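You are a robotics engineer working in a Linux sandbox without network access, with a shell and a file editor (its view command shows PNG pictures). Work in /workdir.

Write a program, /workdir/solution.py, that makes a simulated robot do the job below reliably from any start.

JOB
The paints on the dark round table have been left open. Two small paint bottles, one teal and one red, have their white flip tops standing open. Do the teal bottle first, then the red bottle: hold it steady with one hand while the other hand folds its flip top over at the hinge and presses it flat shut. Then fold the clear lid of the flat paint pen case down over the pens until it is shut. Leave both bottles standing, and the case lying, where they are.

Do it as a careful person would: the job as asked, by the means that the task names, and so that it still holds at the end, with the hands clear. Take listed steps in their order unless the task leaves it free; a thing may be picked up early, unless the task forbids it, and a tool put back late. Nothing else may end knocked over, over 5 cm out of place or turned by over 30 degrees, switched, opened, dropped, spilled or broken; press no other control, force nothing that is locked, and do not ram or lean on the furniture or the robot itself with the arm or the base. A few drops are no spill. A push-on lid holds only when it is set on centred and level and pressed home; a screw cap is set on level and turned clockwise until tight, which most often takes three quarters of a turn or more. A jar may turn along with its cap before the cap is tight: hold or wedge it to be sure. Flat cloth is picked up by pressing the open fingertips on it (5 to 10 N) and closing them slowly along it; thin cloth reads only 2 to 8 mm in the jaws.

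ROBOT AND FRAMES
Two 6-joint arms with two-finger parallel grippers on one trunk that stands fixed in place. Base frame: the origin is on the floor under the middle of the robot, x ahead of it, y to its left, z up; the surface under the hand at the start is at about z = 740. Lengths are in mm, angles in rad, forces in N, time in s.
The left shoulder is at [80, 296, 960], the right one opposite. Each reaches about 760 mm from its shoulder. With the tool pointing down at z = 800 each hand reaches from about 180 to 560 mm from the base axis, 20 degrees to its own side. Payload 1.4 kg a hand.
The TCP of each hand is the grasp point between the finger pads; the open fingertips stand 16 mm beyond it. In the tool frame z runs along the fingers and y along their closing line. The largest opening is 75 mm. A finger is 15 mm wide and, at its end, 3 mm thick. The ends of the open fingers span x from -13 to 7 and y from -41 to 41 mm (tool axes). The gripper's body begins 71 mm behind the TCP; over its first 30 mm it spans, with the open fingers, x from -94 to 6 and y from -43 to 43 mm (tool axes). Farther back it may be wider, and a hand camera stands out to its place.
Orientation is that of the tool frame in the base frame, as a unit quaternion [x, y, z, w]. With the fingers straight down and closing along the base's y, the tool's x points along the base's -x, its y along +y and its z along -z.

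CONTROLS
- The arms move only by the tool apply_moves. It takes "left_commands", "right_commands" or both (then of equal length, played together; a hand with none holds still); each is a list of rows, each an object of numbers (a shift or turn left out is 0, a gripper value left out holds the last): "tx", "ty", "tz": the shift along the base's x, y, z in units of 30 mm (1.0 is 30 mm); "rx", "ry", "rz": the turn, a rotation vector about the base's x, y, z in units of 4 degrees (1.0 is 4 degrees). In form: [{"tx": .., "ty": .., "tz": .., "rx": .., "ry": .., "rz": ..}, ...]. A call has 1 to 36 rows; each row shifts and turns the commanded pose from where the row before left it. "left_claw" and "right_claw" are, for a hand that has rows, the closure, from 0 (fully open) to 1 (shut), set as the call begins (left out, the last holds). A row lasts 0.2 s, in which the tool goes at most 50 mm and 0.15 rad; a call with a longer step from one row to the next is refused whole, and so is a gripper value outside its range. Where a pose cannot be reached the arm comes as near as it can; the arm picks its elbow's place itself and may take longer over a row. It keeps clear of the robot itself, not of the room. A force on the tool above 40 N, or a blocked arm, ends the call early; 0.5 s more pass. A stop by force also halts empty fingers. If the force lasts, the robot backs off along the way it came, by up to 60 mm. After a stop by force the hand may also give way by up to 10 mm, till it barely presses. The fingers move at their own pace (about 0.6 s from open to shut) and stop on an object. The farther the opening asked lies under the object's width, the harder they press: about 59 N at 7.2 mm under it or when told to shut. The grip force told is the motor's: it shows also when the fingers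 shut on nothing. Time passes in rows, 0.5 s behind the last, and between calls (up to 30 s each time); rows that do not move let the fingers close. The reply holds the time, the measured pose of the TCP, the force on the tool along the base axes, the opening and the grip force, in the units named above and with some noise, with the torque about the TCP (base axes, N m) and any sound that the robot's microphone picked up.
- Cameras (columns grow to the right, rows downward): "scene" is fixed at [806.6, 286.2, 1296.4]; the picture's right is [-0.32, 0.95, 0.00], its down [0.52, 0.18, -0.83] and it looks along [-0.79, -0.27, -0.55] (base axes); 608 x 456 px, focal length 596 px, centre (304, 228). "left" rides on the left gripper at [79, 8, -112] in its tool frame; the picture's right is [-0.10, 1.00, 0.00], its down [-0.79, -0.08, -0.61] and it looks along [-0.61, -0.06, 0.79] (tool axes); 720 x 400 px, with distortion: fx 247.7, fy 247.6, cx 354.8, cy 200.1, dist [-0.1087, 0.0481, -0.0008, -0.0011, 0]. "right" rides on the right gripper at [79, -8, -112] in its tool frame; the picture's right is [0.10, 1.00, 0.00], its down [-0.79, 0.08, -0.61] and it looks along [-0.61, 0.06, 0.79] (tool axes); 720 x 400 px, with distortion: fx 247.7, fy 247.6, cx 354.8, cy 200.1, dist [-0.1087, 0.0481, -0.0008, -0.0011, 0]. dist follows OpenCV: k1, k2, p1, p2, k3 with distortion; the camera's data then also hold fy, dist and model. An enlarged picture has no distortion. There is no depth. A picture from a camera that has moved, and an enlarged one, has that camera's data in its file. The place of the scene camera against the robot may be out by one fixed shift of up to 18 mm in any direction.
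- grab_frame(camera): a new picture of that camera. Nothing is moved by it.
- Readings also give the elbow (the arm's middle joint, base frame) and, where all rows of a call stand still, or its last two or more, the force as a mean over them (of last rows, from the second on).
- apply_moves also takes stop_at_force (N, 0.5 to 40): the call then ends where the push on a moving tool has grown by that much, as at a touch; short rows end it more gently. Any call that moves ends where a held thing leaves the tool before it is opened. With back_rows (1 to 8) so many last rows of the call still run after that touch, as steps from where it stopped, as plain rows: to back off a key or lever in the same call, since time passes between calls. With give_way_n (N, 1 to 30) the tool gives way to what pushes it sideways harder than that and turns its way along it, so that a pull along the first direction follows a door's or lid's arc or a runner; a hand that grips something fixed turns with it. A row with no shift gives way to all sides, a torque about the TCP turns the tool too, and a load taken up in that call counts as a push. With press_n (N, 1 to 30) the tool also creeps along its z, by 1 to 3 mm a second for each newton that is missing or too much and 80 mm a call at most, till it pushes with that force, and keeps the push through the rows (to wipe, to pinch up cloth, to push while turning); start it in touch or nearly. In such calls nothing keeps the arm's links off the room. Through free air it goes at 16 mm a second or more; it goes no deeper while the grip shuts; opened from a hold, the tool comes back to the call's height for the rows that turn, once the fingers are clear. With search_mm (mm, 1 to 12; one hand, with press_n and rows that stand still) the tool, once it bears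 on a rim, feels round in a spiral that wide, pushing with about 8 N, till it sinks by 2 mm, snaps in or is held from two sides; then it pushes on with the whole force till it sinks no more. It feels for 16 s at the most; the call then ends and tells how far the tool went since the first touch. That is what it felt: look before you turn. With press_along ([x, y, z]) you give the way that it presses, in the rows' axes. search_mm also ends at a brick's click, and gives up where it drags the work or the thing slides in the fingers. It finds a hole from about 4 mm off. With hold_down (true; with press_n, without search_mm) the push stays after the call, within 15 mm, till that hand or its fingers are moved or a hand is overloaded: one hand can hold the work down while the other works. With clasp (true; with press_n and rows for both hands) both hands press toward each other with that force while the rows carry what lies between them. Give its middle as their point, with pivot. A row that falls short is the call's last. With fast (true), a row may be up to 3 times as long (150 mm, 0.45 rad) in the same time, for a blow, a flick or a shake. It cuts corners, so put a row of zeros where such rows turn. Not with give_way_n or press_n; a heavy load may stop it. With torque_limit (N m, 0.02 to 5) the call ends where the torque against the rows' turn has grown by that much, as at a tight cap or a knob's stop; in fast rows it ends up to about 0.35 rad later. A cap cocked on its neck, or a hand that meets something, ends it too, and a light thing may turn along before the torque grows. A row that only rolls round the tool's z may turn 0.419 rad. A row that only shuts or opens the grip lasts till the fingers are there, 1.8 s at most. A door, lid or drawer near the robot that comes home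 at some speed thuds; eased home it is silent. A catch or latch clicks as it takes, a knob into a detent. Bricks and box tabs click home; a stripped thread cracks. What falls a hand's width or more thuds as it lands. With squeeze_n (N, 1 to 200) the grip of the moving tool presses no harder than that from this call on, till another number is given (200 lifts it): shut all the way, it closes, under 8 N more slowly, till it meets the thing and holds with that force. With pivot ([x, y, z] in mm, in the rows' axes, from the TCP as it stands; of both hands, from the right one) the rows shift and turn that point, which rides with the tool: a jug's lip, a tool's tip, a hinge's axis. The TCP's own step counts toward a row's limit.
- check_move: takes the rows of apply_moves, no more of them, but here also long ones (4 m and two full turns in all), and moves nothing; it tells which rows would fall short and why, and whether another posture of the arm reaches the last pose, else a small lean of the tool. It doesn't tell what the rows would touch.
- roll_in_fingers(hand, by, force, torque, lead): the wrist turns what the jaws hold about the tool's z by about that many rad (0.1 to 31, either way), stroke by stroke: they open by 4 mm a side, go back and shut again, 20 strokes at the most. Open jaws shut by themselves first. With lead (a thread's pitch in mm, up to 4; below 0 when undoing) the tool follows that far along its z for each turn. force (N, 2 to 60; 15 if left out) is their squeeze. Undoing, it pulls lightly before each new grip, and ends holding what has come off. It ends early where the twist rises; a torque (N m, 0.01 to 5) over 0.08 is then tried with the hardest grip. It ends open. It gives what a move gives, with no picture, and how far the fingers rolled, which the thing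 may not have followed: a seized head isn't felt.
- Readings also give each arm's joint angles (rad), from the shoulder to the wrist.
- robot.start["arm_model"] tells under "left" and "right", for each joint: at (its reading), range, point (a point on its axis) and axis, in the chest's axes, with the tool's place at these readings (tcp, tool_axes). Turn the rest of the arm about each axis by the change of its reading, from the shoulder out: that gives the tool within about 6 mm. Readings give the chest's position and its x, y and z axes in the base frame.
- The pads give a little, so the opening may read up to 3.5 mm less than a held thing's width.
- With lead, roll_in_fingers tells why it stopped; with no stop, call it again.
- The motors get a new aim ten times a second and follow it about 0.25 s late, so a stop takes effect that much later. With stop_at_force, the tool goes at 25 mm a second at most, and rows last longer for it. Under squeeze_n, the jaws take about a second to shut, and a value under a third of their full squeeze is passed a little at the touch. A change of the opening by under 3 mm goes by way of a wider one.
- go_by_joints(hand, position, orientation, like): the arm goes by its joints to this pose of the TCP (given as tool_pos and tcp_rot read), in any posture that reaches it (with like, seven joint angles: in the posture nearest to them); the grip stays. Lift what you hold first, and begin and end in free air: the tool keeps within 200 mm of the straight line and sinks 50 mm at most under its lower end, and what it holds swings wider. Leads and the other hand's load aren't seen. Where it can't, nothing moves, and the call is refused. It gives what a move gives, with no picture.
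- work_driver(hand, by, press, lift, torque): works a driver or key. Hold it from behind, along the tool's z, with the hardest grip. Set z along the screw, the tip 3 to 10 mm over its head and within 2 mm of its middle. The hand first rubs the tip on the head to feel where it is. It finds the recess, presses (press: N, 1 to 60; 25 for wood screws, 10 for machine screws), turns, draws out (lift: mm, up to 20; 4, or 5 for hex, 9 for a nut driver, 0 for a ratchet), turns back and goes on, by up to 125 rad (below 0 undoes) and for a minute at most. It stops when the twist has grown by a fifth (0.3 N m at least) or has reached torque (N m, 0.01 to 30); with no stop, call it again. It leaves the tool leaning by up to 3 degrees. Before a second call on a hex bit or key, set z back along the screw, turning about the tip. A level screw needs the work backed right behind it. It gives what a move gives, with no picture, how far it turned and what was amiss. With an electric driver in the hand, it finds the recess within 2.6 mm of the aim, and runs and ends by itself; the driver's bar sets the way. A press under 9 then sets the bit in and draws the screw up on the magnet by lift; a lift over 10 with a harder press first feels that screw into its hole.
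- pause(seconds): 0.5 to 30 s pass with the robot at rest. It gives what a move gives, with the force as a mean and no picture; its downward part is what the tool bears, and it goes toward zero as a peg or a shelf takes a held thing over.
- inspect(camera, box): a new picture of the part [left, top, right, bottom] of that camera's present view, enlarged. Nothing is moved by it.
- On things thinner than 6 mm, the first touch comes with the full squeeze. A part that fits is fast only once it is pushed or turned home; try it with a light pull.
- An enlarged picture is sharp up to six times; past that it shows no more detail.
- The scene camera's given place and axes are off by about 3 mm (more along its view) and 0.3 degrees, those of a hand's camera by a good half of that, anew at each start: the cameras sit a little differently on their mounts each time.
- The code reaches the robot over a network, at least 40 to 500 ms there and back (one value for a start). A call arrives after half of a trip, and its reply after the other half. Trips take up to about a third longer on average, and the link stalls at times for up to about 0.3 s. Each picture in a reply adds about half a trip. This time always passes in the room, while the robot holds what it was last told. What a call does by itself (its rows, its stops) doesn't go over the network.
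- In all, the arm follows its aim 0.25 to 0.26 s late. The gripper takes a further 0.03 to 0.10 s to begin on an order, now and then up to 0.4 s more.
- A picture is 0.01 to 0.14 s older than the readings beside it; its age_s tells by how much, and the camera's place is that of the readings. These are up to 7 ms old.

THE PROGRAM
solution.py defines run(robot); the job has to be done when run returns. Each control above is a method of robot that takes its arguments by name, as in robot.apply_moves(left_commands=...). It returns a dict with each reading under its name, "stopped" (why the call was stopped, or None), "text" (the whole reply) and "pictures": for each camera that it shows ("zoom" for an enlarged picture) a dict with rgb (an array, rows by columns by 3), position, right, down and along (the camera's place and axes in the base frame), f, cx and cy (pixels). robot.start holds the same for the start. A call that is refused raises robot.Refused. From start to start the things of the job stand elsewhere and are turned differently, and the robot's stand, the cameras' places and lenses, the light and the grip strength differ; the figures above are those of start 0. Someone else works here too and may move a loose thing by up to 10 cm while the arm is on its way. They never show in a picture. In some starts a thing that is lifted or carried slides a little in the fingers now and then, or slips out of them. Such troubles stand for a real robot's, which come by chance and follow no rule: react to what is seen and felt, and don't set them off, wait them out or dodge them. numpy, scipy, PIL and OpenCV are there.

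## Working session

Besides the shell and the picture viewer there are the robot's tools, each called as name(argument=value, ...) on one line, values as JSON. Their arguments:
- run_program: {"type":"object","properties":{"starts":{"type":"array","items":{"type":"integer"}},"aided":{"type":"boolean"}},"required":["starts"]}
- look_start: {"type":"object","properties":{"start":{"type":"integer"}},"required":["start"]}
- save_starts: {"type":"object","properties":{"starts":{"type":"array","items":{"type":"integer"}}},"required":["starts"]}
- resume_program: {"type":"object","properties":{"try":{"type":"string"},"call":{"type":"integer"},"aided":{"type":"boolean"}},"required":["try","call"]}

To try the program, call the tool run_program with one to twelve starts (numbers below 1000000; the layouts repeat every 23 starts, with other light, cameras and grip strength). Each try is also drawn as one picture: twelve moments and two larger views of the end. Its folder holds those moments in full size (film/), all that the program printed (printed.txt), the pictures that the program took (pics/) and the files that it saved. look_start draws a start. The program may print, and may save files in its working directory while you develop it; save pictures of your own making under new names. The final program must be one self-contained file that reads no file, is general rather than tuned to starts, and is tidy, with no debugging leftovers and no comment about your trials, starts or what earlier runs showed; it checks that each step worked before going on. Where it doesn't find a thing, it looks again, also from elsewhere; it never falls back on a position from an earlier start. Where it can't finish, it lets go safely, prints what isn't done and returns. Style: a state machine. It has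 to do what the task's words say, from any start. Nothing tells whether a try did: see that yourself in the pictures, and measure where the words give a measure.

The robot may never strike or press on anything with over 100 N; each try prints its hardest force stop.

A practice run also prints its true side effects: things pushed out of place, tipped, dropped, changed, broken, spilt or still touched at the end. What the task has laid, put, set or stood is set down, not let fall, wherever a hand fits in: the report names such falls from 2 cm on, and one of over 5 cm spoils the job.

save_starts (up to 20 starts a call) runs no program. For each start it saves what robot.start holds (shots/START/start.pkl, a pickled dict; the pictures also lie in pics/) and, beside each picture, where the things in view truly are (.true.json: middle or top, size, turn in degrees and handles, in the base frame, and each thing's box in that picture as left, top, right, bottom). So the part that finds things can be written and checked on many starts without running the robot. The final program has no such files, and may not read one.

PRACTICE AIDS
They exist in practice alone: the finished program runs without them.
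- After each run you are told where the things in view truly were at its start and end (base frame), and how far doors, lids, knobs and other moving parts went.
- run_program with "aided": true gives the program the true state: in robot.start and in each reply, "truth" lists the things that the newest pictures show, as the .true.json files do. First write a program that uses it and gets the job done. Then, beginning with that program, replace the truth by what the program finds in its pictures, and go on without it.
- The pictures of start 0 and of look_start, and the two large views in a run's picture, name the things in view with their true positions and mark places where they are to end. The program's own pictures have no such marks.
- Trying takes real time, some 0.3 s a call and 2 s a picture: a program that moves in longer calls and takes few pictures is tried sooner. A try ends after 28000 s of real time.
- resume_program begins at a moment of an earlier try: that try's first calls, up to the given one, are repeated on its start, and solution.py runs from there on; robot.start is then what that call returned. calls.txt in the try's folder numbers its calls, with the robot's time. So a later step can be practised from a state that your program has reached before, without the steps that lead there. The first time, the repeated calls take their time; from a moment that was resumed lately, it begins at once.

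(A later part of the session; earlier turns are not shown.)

```bash
cd /workdir && ls && wc -l src/*.py && cat build.sh && cat src/1_base.py src/2_things.py
```

```text
build.sh
camerr.py
dev
lay.py
m1.png
m2.png
mont.py
o.png
o2.png
old
pics
runs
shots
solution.py
src
start0
  111 src/1_base.py
  102 src/2_things.py
  333 src/3_vision.py
  132 src/4_arm.py
  144 src/5_plan.py
  121 src/6_rig.py
  284 src/7_job.py
 1227 total
#!/bin/bash
# ./build.sh [dbg [extra.py]] : concatenates src/*.py into solution.py
cd /workdir
python - "$@" <<'P'
import glob,sys
s='\n\n\n'.join(open(f).read().strip('\n') for f in sorted(glob.glob('src/*.py')))+'\n'
if len(sys.argv)>1:
    for f in ['dev/dbg.py']+sys.argv[2:]: s+='\n\n'+open(f).read()
open('solution.py','w').write(s);compile(s,'solution.py','exec');print(len(s.split('\n')),'lines')
P
"""Shut the flip tops of the teal and the red paint bottle, then the lid of the pen case.

Each thing is found by its colours, and its pose is then measured by fitting its outline in an enlarged picture.
What a hand sees also tells the errors of its arm's readings, and it always aims by its own camera.
Lengths are in mm, angles in rad.
"""
import copy
import math
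from collections import namedtuple
from contextlib import suppress
from enum import Enum, auto

import cv2
import numpy as np
from scipy.optimize import least_squares
from scipy.spatial.transform import Rotation

TABLE = 740.0
SKY = TABLE + 130  # nothing on the table stands higher
WORK_AREA = (420, 0), (220, 360)  # the middle and the half sides of the part of the table that the hands can work on
UP = np.array([0.0, 0.0, 1.0])
SIDES = ("left", "right")
OTHER = {"left": "right", "right": "left"}

Pose = namedtuple("Pose", "pos rot")
ORIGIN = Pose(np.zeros(3), np.eye(3))


class Setback(Exception):
    """A step did not go as it should."""


# ---------------------------------------------------------------- geometry

def unit(v):
    v = np.asarray(v, float)
    return v / np.maximum(np.linalg.norm(v, axis=-1, keepdims=True), 1e-9)


def dot(a, b):
    return np.sum(a * b, -1)


def rotate(rot, v):
    return (rot @ v[..., None])[..., 0]


def heading(angle):
    return np.array([math.cos(angle), math.sin(angle), 0.0])


def turn(vector):
    return Rotation.from_rotvec(vector).as_matrix()


def turn_between(start, end):
    return Rotation.from_matrix(end @ start.T).as_rotvec()


def shifted(pose, shift):
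    return Pose(pose.pos + shift, pose.rot)


def carried(pose, before, after):
    """Where a pose ends that rides on a frame while this goes from one pose to another."""
    change = after.rot @ np.swapaxes(before.rot, -1, -2)
    return Pose(after.pos + rotate(change, pose.pos - before.pos), change @ pose.rot)


def is_near(pose, other, distance, angle):
    return ((np.linalg.norm(pose.pos - other.pos, axis=-1) < distance)
            & (np.sum(pose.rot * other.rot, (-1, -2)) > 1 + 2 * math.cos(angle)))


def stacked(poses):
    return Pose(np.array([pose.pos for pose in poses]), np.array([pose.rot for pose in poses]))


def unstacked(poses):
    return [Pose(*pose) for pose in zip(*poses)]


def ramp(x, low, high):
    return np.clip((x - low) / (high - low), 0, 1)


def rings(profile, count=24):
    """Corners of a turned shape, from pairs of radius and height."""
    angles = np.linspace(0, 2 * np.pi, count, endpoint=False)
    return np.array([(r * math.cos(a), r * math.sin(a), z) for r, z in profile for a in angles])


def box(low, high):
    return np.array([(x, y, z) for x in (low[0], high[0]) for y in (low[1], high[1]) for z in (low[2], high[2])], float)


def table_grid(centre, half, step):
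    x, y = np.meshgrid(np.arange(-half[0], half[0] + 1e-6, step), np.arange(-half[1], half[1] + 1e-6, step))
    return np.c_[x.ravel() + centre[0], y.ravel() + centre[1], np.full(x.size, TABLE)]


def solid_distance(points, corners, is_round=False):
    """Signed distance to the box, or the upright cylinder, that the corners span."""
    low, high = corners.min(0), corners.max(0)
    offset, half = np.abs(points - (low + high) / 2), (high - low) / 2
    if is_round:
        offset, half = np.stack([np.hypot(offset[..., 0], offset[..., 1]), offset[..., 2]], -1), half[1:]
    out = offset - half
    return np.linalg.norm(np.maximum(out, 0), axis=-1) + np.minimum(out.max(-1), 0)


# ---------------------------------------------------------------- the things

class Thing:
    """A thing with a hinged lid.  Its frame stands on the table; x runs from the hinge over the shut lid."""

    PARTS = {}  # the corners of each convex part, in the frame of the thing or of its lid
    BASE, ROUND = (), ()  # the parts that do not swing with the lid, and those that are turned shapes
    HINGE, CENTRE, OPEN = None, None, 0.0
    LID_SPOTS, SPACING = None, 1.0  # where the lid shows its colour, and the step between outline points
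    VIEW = None  # where the centre lies in the tool frame of the hand that aims at the lid
    STROKE = []  # the fingertip's way from the hinge: ahead, up, and its share of the offset along the hinge
    OFFSETS, MARGIN = (0,), 0.0  # the offsets to choose from, and the gap at which the tip comes down behind the lid

    def __init__(self, name, foot, rot, lid=None):
        self.name, self.foot, self.rot = name, np.array(foot, float), rot
        self.lid = self.OPEN if lid is None else lid

    def but(self, foot=None, rot=None, lid=None):
        return type(self)(self.name, self.foot if foot is None else foot, self.rot if rot is None else rot,
                          self.lid if lid is None else lid)

    @property
    def centre(self):
        return self.foot + self.rot @ self.CENTRE

    @property
    def pivot(self):
        return self.foot + self.rot @ self.HINGE

    @property
    def pose(self):
        return Pose(self.centre, self.rot)

    def at(self, pose):
        return self.but(pose.pos - pose.rot @ self.CENTRE, pose.rot)

    def frame(self, part):
        if part in self.BASE:
            return Pose(self.foot, self.rot)
        return Pose(self.pivot, self.rot @ turn([0, -self.lid, 0]))

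    def place(self, part, local):
        origin, rot = self.frame(part)
        return local @ rot.T + origin

    def corners(self):
        return np.vstack([self.place(part, local) for part, local in self.PARTS.items()])

    def nudged(self, change):
        """Shifted, turned about its centre and with its lid moved, by seven numbers."""
        return self.at(Pose(self.centre + change[:3], turn(change[3:6]) @ self.rot)).but(lid=self.lid + change[6])

    def upright(self):
        return self.at(Pose(self.centre, turn(np.cross(self.rot[:, 2], UP)) @ self.rot))

    def distance(self, points, parts=None):
        out = []
        for part in parts or self.PARTS:
            origin, rot = self.frame(part)
            out.append(solid_distance((points - origin) @ rot, self.PARTS[part], part in self.ROUND))
        return np.min(out, 0)

    def colour(self, part):
        raise NotImplementedError

    def plain(self, part, local, parts):
        """Which outline points have the part's own colour behind them."""
        return np.ones(len(local), bool)


class Bottle(Thing):
    PARTS = {"body": rings([(14.7, 0), (16.1, 2.5), (16.1, 72), (12.5, 78.3), (11, 81.5)]),
             "cap": rings([(13.45, 81.5), (13.45, 96.5), (12.95, 97)]),
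             "lid": rings([(12.85, -0.4), (13.35, 0.1), (13.35, 4.05), (12.85, 4.55)]) + [13.55, 0, 0],
             "tab": box((25, -5.9, 2.3), (30.3, 5.9, 3.6))}
    BASE, ROUND = ("body", "cap"), ("body", "cap", "lid")
    HINGE, CENTRE, OPEN = np.array([-13.4, 0, 98]), np.array([0, 0, 97.0]), math.radians(110)
    LID_SPOTS, SPACING = rings([(4, 2), (9, 2)], 8) + [13.5, 0, 0], 1.5
    VIEW, STROKE, MARGIN = np.array([25.0, 0, 75]), [(-8, 14.5, 0), (4, 14.5, 0), (15, 7, 0)], 6.0

    def colour(self, part):
        return self.name if part == "body" else "white"

    def plain(self, part, local, parts):
        off_label = (local[:, 2] > 62) | (local[:, 2] < 4) | ((local[:, 0] < 2) & ("lid" in parts))
        return off_label | (part != "body")


class Case(Thing):
    PARTS = {"tray": box((-42.5, -85, 0), (42.5, 85, 15)),
             "lid": box((0, -85, -0.5), (85, 85, 1.0)),
             "tab": box((84, -15, -0.5), (89, 15, 1.0))}
    BASE = ("tray",)
    HINGE, CENTRE, OPEN = np.array([-42.5, 0, 16]), np.array([0, 0, 15.0]), math.radians(120)
    LID_SPOTS, SPACING = np.array([(x, y, 0) for x in (20, 45, 75) for y in (-70, -35, 0, 35, 70)], float), 4.0
    VIEW, OFFSETS, MARGIN = np.array([0.0, 0, 195]), (0, -35, 35, -60, 60), 9.0
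    STROKE = [(-42, 59, 1), (-20, 67, 1), (4, 69, 1), (36, 59, 0.7), (58, 38, 0.35), (67, 18, 0), (68, 5, 0)]

    def colour(self, part):
        return "clear"
```

```bash
cd /workdir && cat src/3_vision.py
```

```text
# ---------------------------------------------------------------- vision

SHUT = math.radians(7)  # the most that a shut lid is measured at


class Camera:
    """A camera's data, carried from the pose `before` to the pose `after`, and what may stand in its view."""

    def __init__(self, data, before=ORIGIN, after=ORIGIN, bodies=(), things=()):
        axes = Rotation.from_matrix(np.array([data["right"], data["down"], data["along"]], float).T).as_matrix()
        self.position, self.rot = carried(Pose(np.array(data["position"], float), axes), before, after)
        self.bodies, self.things = bodies, things
        self.focal = np.array([data["f"], data.get("fy") or data["f"]], float)
        self.centre = np.array([data["cx"], data["cy"]], float)
        self.dist = data.get("dist")
        self.size = np.array(np.shape(data["rgb"])[1::-1])

    def project(self, points):
        local = (points - self.position) @ self.rot
        xy = local[..., :2] / np.maximum(local[..., 2:], 1.0)
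        if self.dist is not None:
            r2 = np.minimum(np.sum(xy * xy, -1, keepdims=True), 4.0)
            xy = xy * (1 + self.dist[0] * r2 + self.dist[1] * r2 * r2)
        return xy * self.focal + self.centre - 0.5

    def scale(self, point):
        """Pixels per mm at a point."""
        return self.focal[0] / max((point - self.position) @ self.rot[:, 2], 40.0)

    def inside(self, pixels, margin=2):
        return np.all((pixels >= margin) & (pixels < self.size - margin), -1)

    def shows(self, points):
        """Which points are in view and not behind an arm or another thing."""
        shown, rays = self.inside(self.project(points), 4), points - self.position
        for body in self.bodies:
            centres = body.centres - self.position
            reach = unit(rays) @ centres.T
            between = (reach > 25) & (reach < np.linalg.norm(rays, axis=1)[:, None])
            shown &= ~np.any(between & (dot(centres, centres) - reach ** 2 < body.radii ** 2), 1)
        for thing in self.things:
            shown &= thing.distance(points - np.arange(4, 150, 6)[:, None, None] * unit(rays)).min(0) > 3
        return shown

    def box_round(self, points):
        """The part of the view, of the picture's own shape, that holds the points."""
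        pixels = np.clip(self.project(points), 0, self.size)
        size = self.size * np.clip(np.max(np.ptp(pixels, axis=0) / self.size), 1 / 6, 1)
        corner = np.clip((pixels.min(0) + pixels.max(0) - size) / 2, 0, self.size - size)
        return [int(value) for value in np.r_[corner, corner + size]]


class Picture(Camera):
    """A picture as tones: log brightness, log of red over green, log of blue over green."""

    def __init__(self, data, *setting):
        super().__init__(data, *setting)
        smooth = cv2.GaussianBlur(np.asarray(data["rgb"], np.float32), (0, 0), 0.8)
        red, green, blue = np.log(smooth + 12).transpose(2, 0, 1)
        self.tone = np.dstack([(red + green + blue) / 3, red - green, blue - green])

    def sample(self, image, pixels):
        flat = np.clip(pixels.reshape(-1, 2), 0, self.size - 1.001)
        x, y = flat.astype(int).T
        fx, fy = (flat - np.floor(flat)).T.reshape((2, -1) + (1,) * (image.ndim - 2))
        value = ((image[y, x] * (1 - fx) + image[y, x + 1] * fx) * (1 - fy)
                 + (image[y + 1, x] * (1 - fx) + image[y + 1, x + 1] * fx) * fy)
        return value.reshape(pixels.shape[:-1] + image.shape[2:])

    def share(self, image, points):
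        """The mean of an image over points in the room; a point out of view counts as 0."""
        pixels = self.project(points)
        return (self.sample(image, pixels) * self.inside(pixels)).mean(-1)


def likeness(colour, tone):
    """How well (0 to 1) tones match a named colour."""
    light, warm, cool = np.moveaxis(tone, -1, 0)
    if colour == "red":
        return ramp(warm - np.maximum(-cool, 0), 0.3, 0.65)
    if colour == "teal":
        return ramp(-warm, 0.25, 0.55) * ramp(cool, -0.25, -0.05)
    if colour == "yellow":
        return ramp(-cool - np.maximum(warm, 0), 0.2, 0.5)
    if colour == "blue":
        return ramp(cool - warm, 0.08, 0.25)
    if colour == "clear":
        return ramp(np.hypot(warm + 0.04, cool - 0.02), 0.3, 0.18) * ramp(light, 3.9, 4.3)
    return ramp(np.hypot(warm - 0.03, cool + 0.04), 0.3, 0.17) * ramp(light, 4.0, 4.4)


def bottle_candidates(picture, name, feet):
    """Scores for a bottle of this colour standing at each of the feet, and the bottles."""
    toward = unit((picture.position - feet) * [1, 1, 0])[:, None]
    aside = np.cross(UP, toward)
    paint, white = likeness(name, picture.tone), likeness("white", picture.tone)

    def share(image, spots):
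        a, b, z = np.array(spots, float).T[:, None, :, None]
        return picture.share(image, feet[:, None] + a * toward + b * aside + z * UP)

    def band(*heights):
        return [(16 * math.cos(a), 16 * math.sin(a), z) for a in (-0.9, -0.3, 0.3, 0.9) for z in heights]

    low, high = share(paint, band(5, 11)), share(paint, band(64, 70))
    label = share(np.maximum(paint, 0.8 * white), band(22, 36, 50))
    cap = share(white, [(9, 0, 97), (-9, 0, 97), (0, 9, 97), (0, -9, 97), (13, 4, 88), (13, -4, 88)])
    around = share(paint, [(0, b, z) for b in (-20, 20) for z in (10, 40, 70)] + [(21, 5, 0), (21, -5, 0)])
    scores = (0.25 + 0.75 * low) * high * (0.25 + 0.75 * label) * cap * (1 - 0.8 * around)
    return scores, lambda i: Bottle(name, feet[i], np.eye(3))


def case_candidates(picture, name, feet):
    """Scores for the case, by the stripes of its pens, with the yellow pen over each of the feet."""
    yellow, red, blue = (likeness(colour, picture.tone) for colour in ("yellow", "red", "blue"))
    scores, turns = np.zeros(len(feet)), np.zeros(len(feet))
    seeds = np.nonzero(picture.share(yellow, feet[:, None] + 11 * UP) > 0.3)[0]
    length = np.linspace(-64, 64, 9)
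    for angle in np.radians(np.arange(0, 360, 4)):
        def share(image, across, along):
            spots = np.array([(x, y, 11) for x in across for y in along]) @ turn(angle * UP).T
            return picture.share(image, feet[seeds, None] + spots)

        score = (share(yellow, [0], length) * (0.1 + 0.9 * share(red, [35.5], length))
                 * (0.1 + 0.9 * share(blue, [-12, 24], length)) * (1 - share(yellow, [-12, 12], length))
                 * (1 - 0.5 * share(yellow, [0], [-76, 76])))
        better = score > scores[seeds]
        scores[seeds[better]], turns[seeds[better]] = score[better], angle
    return scores, lambda i: Case(name, feet[i] + 6 * heading(turns[i]), turn(turns[i] * UP))


def candidates(picture, name, centre, half, step, count=1):
    """The likeliest places of a thing in a part of the table, best first."""
    feet = table_grid(centre, half, step)
    scores, make = (case_candidates if name == "case" else bottle_candidates)(picture, name, feet)
    found = []
    while len(found) < count and scores.max() > 0.03:
        best = scores.argmax()
        found.append(make(best))
        scores = scores * (np.linalg.norm(feet - feet[best], axis=1) > 45)
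    return found


def outward(edges):
    return unit(edges[:, ::-1] * [1, -1])


def silhouette(picture, thing, part, spacing):
    """Points along the silhouette of a convex part (in its own frame), their normals in the picture, and its hull."""
    local = thing.PARTS[part]
    pixels = picture.project(thing.place(part, local))
    order = cv2.convexHull(pixels.astype(np.float32), returnPoints=False)[:, 0]
    ring = np.r_[order, order[0]]
    edges = np.diff(pixels[ring], axis=0)
    run = np.r_[0, np.cumsum(np.linalg.norm(edges, axis=1))]
    at = np.arange(spacing / 2, run[-1], max(spacing, run[-1] / 300))
    i = np.searchsorted(run, at) - 1
    t = ((at - run[i]) / (run[i + 1] - run[i]))[:, None]
    return local[ring[i]] * (1 - t) + local[ring[i + 1]] * t, outward(edges[i]), pixels[order]


def depth_in(hull, pixels):
    """How far pixels lie inside a convex hull."""
    normals = outward(np.roll(hull, -1, 0) - hull)
    return np.min(np.sum(hull * normals, 1) - pixels @ normals.T, -1)


def outline(picture, thing, parts):
    """The pieces of the parts' silhouettes that show in the picture: part, points and normals."""
    scale = picture.scale(thing.centre)
    shapes = {part: silhouette(picture, thing, part, thing.SPACING * scale) for part in parts}
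    for part, (local, normals, _) in shapes.items():
        points = thing.place(part, local)
        pixels, keep = picture.project(points), picture.shows(points) & thing.plain(part, local, parts)
        for other in parts:
            if other not in (part, "body"):
                keep &= depth_in(shapes[other][2], pixels) < 0.05
        if keep.any():
            yield part, local[keep], normals[keep]


def edge_strength(picture, pixels, normals, offsets, colour, scale):
    """Strength (0 to 1) of a step from the colour to something else, at offsets along each normal."""
    line = pixels[:, None] + normals[:, None] * offsets[:, None]
    out = max(1.5, 0.4 * scale) * normals[:, None]
    across = out[..., ::-1] * [1, -1]
    inner, outer = (np.mean([picture.sample(picture.tone, line + s * out + t * across) for t in (-1, 0, 1)], 0)
                    for s in (-1, 1))
    step = np.linalg.norm((inner - outer) * [1, 1.5, 1.5], axis=-1)
    match = likeness(colour, picture.sample(picture.tone, line - 2 * out))
    beyond = likeness(colour, picture.sample(picture.tone, line + 3 * out))
    return step / (step + 0.2) * match * (1 - {"white": 0.1, "clear": 0.4}.get(colour, 1.0) * beyond)


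Edges = namedtuple("Edges", "part local normals targets weights")


def find_edges(picture, thing, parts, reach):
    """For each outline point, the best edge of the picture within `reach` mm."""
    scale = picture.scale(thing.centre)
    offsets = np.linspace(-reach, reach, 25) * scale
    found = []
    for part, local, normals in outline(picture, thing, parts):
        pixels = picture.project(thing.place(part, local))
        profile = edge_strength(picture, pixels, normals, offsets, thing.colour(part), scale)
        best = np.argmax(profile * (1 - 0.4 * (offsets / offsets[-1]) ** 2), 1)
        strength = profile[np.arange(len(best)), best]
        near = np.abs(offsets - offsets[best][:, None]) <= max(0.6 * scale, 2.0, reach * scale / 11)
        peak = np.maximum(profile - 0.75 * strength[:, None], 0) * near + 1e-9
        shift = (peak * offsets).sum(1) / peak.sum(1)
        found.append(Edges(part, local, normals, pixels + normals * shift[:, None], ramp(strength, 0.15, 0.45)))
    return found


def misses(picture, thing, edges):
    """How far (pixels) the outline lies from the edges."""
    return np.concatenate([np.sum((picture.project(thing.place(e.part, e.local)) - e.targets) * e.normals, 1)
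                           for e in edges])


def fit_outline(picture, thing, parts, reaches, lean=0.06):
    """Draw the thing's pose and lid angle onto the picture's edges, seeking them ever nearer."""
    lid, steps = thing.lid, np.array([0.1] * 3 + [0.002] * 4)

    def doubts(guess):
        return np.r_[guess.rot[:2, 2] / lean, (guess.foot[2] - TABLE) / 12, (guess.lid - lid) / 0.06]

    for reach in np.array(reaches) * thing.SPACING:
        edges = find_edges(picture, thing, parts, reach)
        if not edges:
            break
        scale, weights = picture.scale(thing.centre), np.concatenate([e.weights for e in edges])
        miss, doubt = misses(picture, thing, edges) / scale, doubts(thing)
        trials = [thing.nudged(step) for step in np.diag(steps)]
        miss_rate = np.array([misses(picture, t, edges) / scale - miss for t in trials]).T / steps
        doubt_rate = np.array([doubts(t) - doubt for t in trials]).T / steps
        damping = doubt_rate.T @ doubt_rate + np.diag([1e-3] * 3 + [10] * 4)
        change, spread = np.zeros(7), max(0.25, reach / 4)
        for _ in range(5):
            trust = weights / (1 + ((miss + miss_rate @ change) / spread) ** 2) / (2.5 * spread) ** 2
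            change = -np.linalg.solve(miss_rate.T @ (miss_rate * trust[:, None]) + damping,
                                      miss_rate.T @ (trust * miss) + doubt_rate.T @ doubt)
        thing = thing.nudged(change)
    return thing


def backing(picture, thing, parts, slack):
    """For each outline point of these parts, how surely (0 to 1) an edge lies within `slack`."""
    scale, strengths = picture.scale(thing.centre), [np.full(4, 0.3)]
    offsets = np.linspace(-slack, slack, 7) * thing.SPACING * scale
    for part, local, normals in outline(picture, thing, thing.PARTS):
        if part in parts:
            pixels = picture.project(thing.place(part, local))
            profile = edge_strength(picture, pixels, normals, offsets, thing.colour(part), scale)
            strengths.append(ramp(profile.max(1), 0.1, 0.45))
    return np.concatenate(strengths)


def lid_backing(picture, thing, slack=1.0):
    spots = thing.place("lid", thing.LID_SPOTS)
    colour = likeness(thing.colour("lid"), picture.sample(picture.tone, picture.project(spots)))
    filled = np.where(picture.shows(spots), colour, 0.6).mean()
    return backing(picture, thing, ("lid", "tab"), slack) * (0.3 + 0.7 * filled)


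class Fit(namedtuple("Fit", "thing quality evidence")):
    @property
    def trusted(self):
        return self.quality > 0.45 and self.evidence > 10


def judge(picture, thing):
    """The quality (0 to 1) tells whether base and lid are really there; the evidence ranks rival fits.

    Seen from its front, a lid ajar has nearly the outline of a shut one, so it has to fit clearly better.
    """
    lid = lid_backing(picture, thing, 0.3)
    whole = np.r_[backing(picture, thing, thing.BASE, 0.3), lid]
    return Fit(thing, min(whole.mean(), lid.mean()), np.sum(whole - 0.5) + 8 * (thing.lid < SHUT))


def best_fit(picture, options, reaches, lean=0.06):
    fits = [judge(picture, fit_outline(picture, option, option.PARTS, reaches, lean)) for option in options]
    return max(fits, key=lambda fit: fit.evidence)


def likeliest(picture, options, count):
    """Of a run of guesses at the lid, those that the picture backs better than their neighbours."""
    scores = np.array([np.sum(lid_backing(picture, option) - 0.5) for option in options])
    peaks = np.nonzero((scores >= np.roll(scores, 1)) & (scores >= np.roll(scores, -1)))[0]
    return [options[i] for i in sorted(peaks, key=lambda i: -scores[i])[:count]]


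def with_lids(thing):
    return [thing.but(lid=angle) for angle in np.radians(np.arange(0, 151, 3))]


def measure(picture, guess):
    """Fit a thing of which only the place is roughly known."""
    found = candidates(picture, guess.name, guess.foot, (40, 40), 2.0)
    if not found:
        return Fit(guess, 0.0, 0.0)
    thing = fit_outline(picture, found[0], guess.BASE, (3.3, 2.6, 2, 1.4, 1))
    if isinstance(thing, Case):
        options = likeliest(picture, with_lids(thing), 3)
    elif guess.lid < guess.OPEN - 0.3:
        thing = guess.at(Pose(thing.centre, guess.rot))
        options = [thing] + likeliest(picture, with_lids(thing), 2)
    else:
        options = likeliest(picture, [thing.but(rot=thing.rot @ turn(a * UP)) for a in np.radians(np.arange(0, 360, 5))], 3)
    return best_fit(picture, options, (2.6, 2, 1.4, 1, 0.8, 0.8))


def track(picture, last):
    """Fit a thing that was measured a moment ago from nearby."""
    fit = best_fit(picture, [last], (6, 4, 3, 2, 1.4, 1, 0.8), 0.025)
    return fit if fit.quality > 0.7 else max(fit, measure(picture, last), key=lambda fit: fit.evidence)


def read_lid(picture, last):
    """Fit a thing whose lid should now be shut, but may stand at any angle."""
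    shut = track(picture, last.but(lid=0.0))
    options = [thing.but(lid=angle) for thing in (last, shut.thing) for angle in np.radians([20, 40, 60, 80, 100, 120])]
    ajar = best_fit(picture, options, (4, 3, 2, 1.4, 1, 0.8), 0.025)
    return max(shut, ajar, key=lambda fit: fit.evidence)


def clutter(picture, points):
    """For each point, how surely (0 to 1) the picture shows something other than the dark table top in line with it."""
    pixels = picture.project(table_grid(*WORK_AREA, 10))
    table = np.percentile(picture.sample(picture.tone, pixels[picture.inside(pixels)])[:, 0], 35)
    light = cv2.dilate(ramp(picture.tone[..., 0] - table, 0.35, 0.7), np.ones((5, 5)))
    return np.where(picture.shows(points), picture.sample(light, picture.project(points)), 1.0)
```

```bash
cd /workdir && cat src/4_arm.py src/5_plan.py
```

```text
# ---------------------------------------------------------------- the arms

TIP, EYE = np.array([1.0, 0.0, 16.0]), np.array([79.0, 0.0, -112.0])
BEAM, POLE = box((-70, -421, 806), (168, 421, 869)), box((-25, -25, 869), (25, 25, 1500))
FINGER_SPHERES = 46
FRICTION = np.radians([0.25, 0.65, 0.4, 0.4, 0.25, 0.2])  # how far each joint comes to rest short of its aim
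USUAL_ERRORS = np.r_[np.radians([0.8, 0.8, 0.6, 3.0, 2.0, 2.0]), 3.0]  # of each joint's reading, and of the arm's height

Body = namedtuple("Body", "centres radii room")


def tool_rot(facing, tilt=0.0, sway=0.0):
    """Fingers down with the camera toward the heading `facing`; `tilt` swings the tips that way, `sway` to its left."""
    ahead = heading(facing)
    left = np.cross(UP, ahead)
    return turn(sway * ahead) @ turn(-tilt * left) @ np.array([ahead, -left, -UP]).T


def hand_spheres(gap):
    """Spheres (x, y, z, radius) that cover a hand in its tool frame; the fingers come first.

    They grow with their distance from the fingertips, since the hand's turn is not known exactly.
    """
    finger = [(13.5, 2.5, (4.5, -3)), (5, 3, (4, -3, -9)), (-5, 4, (3, -6, -15)), (-16, 6, (1, -11, -22)),
              (-29, 9, (-2, -17, -31)), (-44, 12, (-5, -18, -31, -44)), (-61, 13, (-6, -24, -42, -61, -80))]
    out = [(x, s * (gap / 2 + r - 0.5), z, r) for z, r, xs in finger for x in xs for s in (-1, 1)]
    out += [(x, y, -76, 10) for x in (-3, -85) for y in (-38, -19, 0, 19, 38)]
    out += [(x, y, -76, 10) for x in (-24, -44, -64) for y in (-38, 38)]
    out += [(-44, 0, z, 30) for z in (-100, -125, -150, -175)] + [(-80, 0, -96, 16)]
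    out += [(x, 0, -128, 12) for x in (0, 22, 44, 66)] + [(91, y, -128, 15) for y in (-8, 8)]
    out = np.array(out, float)
    out[:, 3] += 0.025 * np.hypot(out[:, 0] - TIP[0], out[:, 2] - TIP[2])
    return out


class Arm:
    """Closed-form kinematics of one arm, taken from the robot's own model.  Poses may be stacked."""

    def __init__(self, start, side):
        model, joints = start["arm_model"][side], [0, 1, 3, 4, 5, 6]
        chest, origin = np.array(start["chest axes"]).T, np.array(start["chest position"])
        self.at, self.range = np.array(model["at"])[joints], np.array(model["range"])[joints]
        self.point = np.array(model["point"])[joints] @ chest.T + origin
        self.axis = unit(np.array(model["axis"])[joints] @ chest.T)
        self.home = Pose(chest @ model["tcp"] + origin,
                         Rotation.from_matrix(chest @ np.array(model["tool_axes"]).T).as_matrix())
        point = self.point
        wrist = point[5] + self.axis[5] * ((point[4] - point[5]) @ self.axis[5])
        self.wrist = (wrist - self.home.pos) @ self.home.rot
        self.offset = np.linalg.norm((point[1] - point[0])[:2])
        self.lengths = np.linalg.norm([point[2] - point[1], point[3] - point[2], wrist - point[3]], axis=1)
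        self.zero = self.solve(self.home)[0]
        self.sign = np.sign(np.diag(self.solve(self.forward(self.at + 0.05 * np.eye(6)))[0] - self.zero))

    def off_by(self, errors):
        """The arm with these errors in its readings; its TCP still reads about right when it points straight ahead."""
        arm, ahead = copy.copy(self), self.at * [0, 1, 1, 1, 1, 0]
        shift = self.forward(ahead).pos - self.forward(ahead + errors[:6]).pos + errors[6] * UP
        arm.at, arm.point, arm.home = self.at - errors[:6], self.point + shift, shifted(self.home, shift)
        return arm

    def calibrated(self, sightings):
        """The arm by whose camera things stand upright on the table.

        A sighting holds the joint readings, a thing's pose in the tool frame, and the height at which it must be.
        """
        angles, places, rots, heights = map(np.array, zip(*sightings))

        def misfit(shares):
            seen = carried(Pose(places, rots), ORIGIN, self.off_by(shares * USUAL_ERRORS).forward(angles))
            return np.r_[(seen.pos[:, 2] - heights) / 2.5, seen.rot[:, :2, 2].ravel() / 0.012, shares]

        return self.off_by(least_squares(misfit, np.zeros(7), loss="soft_l1", f_scale=1.5, ftol=1e-4).x * USUAL_ERRORS)

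    def forward(self, angles):
        rot, shift = np.eye(3), np.zeros(3)
        for point, axis, angle in zip(self.point, self.axis, (angles - self.at).T):
            step = turn(angle[..., None] * axis)
            shift, rot = shift + rotate(rot, point - step @ point), rot @ step
        return Pose(rot @ self.home.pos + shift, rot @ self.home.rot)

    def solve(self, pose):
        """The arm's angles by its geometry, the reach to spare, and the places of its joints."""
        upper, fore, link = self.lengths
        wrist = pose.pos + pose.rot @ self.wrist
        out = unit((wrist - self.point[0]) * [1, 1, 0])
        aside = np.cross(UP, out)
        swing = dot(pose.rot[..., 2], aside)
        along = unit(pose.rot[..., 2] - aside * swing[..., None])
        bulge, knuckle = np.cross(along, aside), wrist - link * along
        shoulder = self.point[0] * [1, 1, 0] + self.offset * out + UP * self.point[1][2]
        reach, height = dot(knuckle - shoulder, out), (knuckle - shoulder)[..., 2]
        span = np.hypot(reach, height)
        rise = np.arctan2(height, reach) + np.arccos(np.clip((upper ** 2 + span ** 2 - fore ** 2) / (2 * upper * span), -1, 1))
        elbow = shoulder + upper * (out * np.cos(rise)[..., None] + UP * np.sin(rise)[..., None])
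        fall = np.arctan2(height - upper * np.sin(rise), reach - upper * np.cos(rise))
        pitch = np.arctan2(along[..., 2], dot(along, out))
        angles = np.stack([np.arctan2(out[..., 1], out[..., 0]), rise, fall - rise,
                           (pitch - fall + np.pi) % (2 * np.pi) - np.pi, np.arcsin(np.clip(swing, -1, 1)),
                           np.arctan2(dot(pose.rot[..., 1], bulge), -dot(pose.rot[..., 0], bulge))], -1)
        return angles, upper + fore - span, (shoulder, elbow, knuckle, wrist, bulge)

    def inverse(self, pose):
        return self.at + self.sign * (self.solve(pose)[0] - self.zero)

    def body(self, pose, gap):
        """Spheres that cover hand and arm, and the least room (rad) that a joint has left."""
        angles, (_, spare, (shoulder, elbow, knuckle, wrist, bulge)) = self.inverse(pose), self.solve(pose)
        room = np.minimum(np.minimum(angles - self.range[:, 0], self.range[:, 1] - angles).min(-1), (spare - 8) / 100)
        hand = hand_spheres(gap)
        links = [wrist + 45 * bulge, (wrist + knuckle) / 2 + 35 * bulge, knuckle]
        links += [knuckle + t * (elbow - knuckle) + 20 * UP for t in (0.2, 0.4, 0.6, 0.8, 1.0)]
        links += [elbow + t * (shoulder - elbow) for t in (0.2, 0.4, 0.6, 0.8)]
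        centres = pose.pos[..., None, :] + hand[:, :3] @ np.swapaxes(pose.rot, -1, -2)
        return Body(np.concatenate([centres, np.stack(links, -2)], -2), np.r_[hand[:, 3], [54] * len(links)], room)


def clearance(body, floor=TABLE, things=()):
    """The least distance of a body from a level floor, the robot's stand and the things."""
    points = body.centres
    gaps = [points[..., 2] - floor, solid_distance(points, BEAM), solid_distance(points, POLE, True)]
    return (np.min(gaps + [thing.distance(points) for thing in things], 0) - body.radii).min(-1)


def separation(centres, radii, other):
    """The least distance of sets of spheres from one other body."""
    middle = other.centres[0]
    a, b = (centres - middle).astype(np.float32), (other.centres - middle).astype(np.float32)
    squares = dot(a, a)[..., None] + dot(b, b) - 2 * a @ b.T
    return ((np.sqrt(np.maximum(squares, 0)) - other.radii.astype(np.float32)).min(-1) - radii).min(-1)


# ---------------------------------------------------------------- planning

# Grips as tilt (degrees) and height: with the camera on top, or, at some extra cost, underneath.
GRIPS = ((37, 60), (42, 60), (46, 56), (46, 62), (50, 58), (50, 63), (54, 63), (58, 65), (-55, 54), (-60, 60), (-64, 65))
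OPENING, HELD_GAP = 64.0, 31.5

Hold = namedtuple("Hold", "cost side way body")
Push = namedtuple("Push", "cost side way")


def shortfall(room, wanted):
    """A cost that grows as the room falls under what is wanted, and forbids what leaves next to none."""
    return 2 * np.maximum(wanted - room, 0) ** 2 / wanted + np.where(room < 2, np.inf, 0)


def tried(poses, failed):
    """A cost for beginning much as a way did that has failed."""
    return sum(25 * is_near(poses, pose, 40, 0.3) for pose in failed)


def lowest(spheres, rots):
    """How high the lowest of a hand's spheres reaches, from the TCP."""
    return (rots[..., 2, :] @ spheres[:, :3].T - spheres[:, 3]).min(-1)


def along(points, rots):
    return Pose(points, np.broadcast_to(rots[..., None, :, :], points.shape + (3,)))


def clutter_cost(body, views):
    """A cost for each body, by its low parts that all the views see in line with something lying on the table."""
    bottoms = body.centres - body.radii[:, None] * UP
    risk = ramp(bottoms[..., 2] - TABLE, 56, 44)
    risk[risk > 0] *= np.min([clutter(picture, bottoms[risk > 0]) for picture in views], 0)
    return 35 * ramp(risk.sum(1), 0, 3)


def hold_options(arm, side, bottle, others, views, failed):
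    """Slanting grips on the bottle's body; a way runs from above the things to the grip."""
    grips = [(tool_rot(*np.radians([facing, tilt])), height) for facing in range(0, 360, 6) for tilt, height in GRIPS]
    rots, heights = map(np.array, zip(*grips))
    fingers, level = rots[..., 2], unit(rots[..., 2] * [1, 1, 0])
    grip = bottle.foot + np.outer(heights, UP) - 3 * level
    high = grip - 90 * fingers
    high[:, 2] = SKY + 5 - lowest(hand_spheres(OPENING), rots)
    way = along(np.stack([high, (high + grip - 45 * fingers) / 2, grip - 45 * fingers, grip - 22 * fingers, grip], 1), rots)
    body = arm.body(way, OPENING)
    lid_gaps = np.min([bottle.but(lid=share * bottle.lid).distance(body.centres, ("lid", "tab"))
                       for share in (1, 0.6, 0.3, 0)], 0)
    costs = (shortfall(clearance(body).min(1), 26) + shortfall(clearance(body, 0, others).min(1), 30)
             + shortfall((lid_gaps - body.radii).min((1, 2)), 12) + 15 * (rots[:, 2, 0] < 0)
             + shortfall(150 * body.room.min(1), 24) + clutter_cost(arm.body(Pose(grip, rots), OPENING), views)
             + tried(Pose(high, rots), failed))
    return [Hold(costs[i], side, Pose(way.pos[i], way.rot[i]), arm.body(Pose(grip[i], rots[i]), HELD_GAP))
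            for i in np.nonzero(np.isfinite(costs))[0]]


def stroke(thing, rots, offset):
    """Ways of the shut fingers: a place to look from, down behind the lid, and over the hinge onto the shut lid.

    Also gives how far the fingers reach ahead of their tip where they meet the lid.
    """
    ahead, aside, _ = thing.rot.T
    fingers = hand_spheres(0)[:FINGER_SPHERES] - np.r_[TIP, 0]
    low, centres = lowest(fingers, rots), fingers[:, :3] @ np.swapaxes(rots, -1, -2)
    lid = thing.but(lid=max(thing.lid, thing.OPEN)).place("tab", thing.PARTS["tab"]) - thing.pivot
    start, top = thing.STROKE[0][1], lid[:, 2].max()
    beside_lid = start - low[:, None] + centres[..., 2] - fingers[:, 3] < top + 4
    lead = np.where(beside_lid, centres @ ahead + fingers[:, 3], 0).max(1)
    behind = (lid @ ahead).min() - lead - thing.MARGIN
    steps = [(behind, top + 14, 1), (behind, start, 1)] + thing.STROKE
    tips = [thing.pivot + np.outer(forward, ahead) + np.outer(height - low, UP) + share * offset * aside
            for forward, height, share in steps]
    look = thing.centre - rots @ thing.VIEW
    look[:, 2] = np.maximum(look[:, 2], SKY + 10 - lowest(hand_spheres(0), rots))
    return along(np.stack([look] + [tip - rots @ TIP for tip in tips], 1), rots), lead


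class Pushes:
    """All the strokes by which one hand can fold a lid, each with its cost."""

    ROTS = np.array([tool_rot(*np.radians([facing, tilt, sway])) for facing in range(0, 360, 15)
                     for tilt in (-45, -30, -15, 0, 12, 24) for sway in range(-48, 49, 12) if math.hypot(tilt, sway) < 51])

    def __init__(self, arm, side, thing, others, failed):
        rots = self.ROTS[arm.body(Pose(thing.pivot + 30 * UP, self.ROTS), 0).room > 0]
        ways, leads = zip(*(stroke(thing, rots, offset) for offset in thing.OFFSETS))
        self.side, self.way = side, Pose(*map(np.concatenate, zip(*ways)))
        look = Pose(self.way.pos[:, 0], self.way.rot[:, 0])
        self.body = arm.body(self.way, 0)
        shares = np.linspace(0.2, 0.9, 8)
        self.sight = thing.centre + shares[:, None] * (look.pos + look.rot @ EYE - thing.centre)[:, None]
        self.sight_radii = 28 * (1 - shares)
        blocked = np.min([each.distance(self.sight) for each in [thing, *others]], (0, 2)) < 6
        self.costs = (0.25 * np.degrees(np.arccos(-np.clip(look.rot[:, 2, 2], -1, 1))) + 1.2 * np.concatenate(leads)
                      + 0.1 * np.repeat(np.abs(thing.OFFSETS), len(rots)) + 15 * blocked
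                      + shortfall(clearance(self.body, TABLE - 20, others).min(1), 26)
                      + shortfall(150 * self.body.room.min(1), 24) + tried(look, failed))

    def best(self, other, limit=np.inf):
        """The cheapest stroke beside the other arm's body, if there is one under the limit."""
        chosen = np.nonzero(self.costs < limit)[0]
        if not len(chosen):
            return None
        gaps = separation(self.body.centres[chosen], self.body.radii, other).min(1)
        hidden = ramp(separation(self.sight[chosen], self.sight_radii, other), 5, -15)
        costs = self.costs[chosen] + shortfall(gaps, 28) + 20 * hidden
        i = chosen[costs.argmin()]
        return Push(costs.min(), self.side, Pose(self.way.pos[i], self.way.rot[i])) if costs.min() < limit else None


def best_hold(holds, pushes):
    """The grip that, together with the other hand's best stroke beside it, costs least."""
    best, limit = None, np.inf
    for hold in sorted(holds, key=lambda hold: hold.cost):
        push = pushes[OTHER[hold.side]].best(hold.body, limit - hold.cost)
        if push:
            best, limit = hold, hold.cost + push.cost
    return best


def route(arm, start, goal, gap, other):
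    """Poses along a way in joint space that keeps above the things and off the other arm, or None."""
    ends = arm.inverse(stacked([start, goal]))

    def path(vias):
        corners = [ends[0], *vias, ends[1]]
        return np.vstack([np.linspace(a, b, int(np.linalg.norm(b - a) / 0.08) + 2)[1:] for a, b in zip(corners, corners[1:])])

    def cost(angles):
        body = arm.body(arm.forward(angles), gap)
        room = np.minimum(clearance(body, SKY - 25), separation(body.centres, body.radii, other))
        return np.sum(np.maximum(28 - room, 0) ** 2) / 30 + len(angles) + (np.inf if room[3:].min(initial=99) < 0 else 0)

    options, chance = [path([])], np.random.default_rng(1)
    if cost(options[0]) > len(options[0]) + 8:
        for _ in range(120):
            vias = ends[0] + np.sort(chance.random((chance.integers(1, 3), 1)), 0) * (ends[1] - ends[0])
            vias += chance.normal(0, chance.uniform(0.05, 0.35), vias.shape)
            options.append(path(np.clip(vias, arm.range[:, 0] + 0.08, arm.range[:, 1] - 0.08)))
    best = min(options, key=cost)
    return unstacked(arm.forward(best)) if np.isfinite(cost(best)) else None
```

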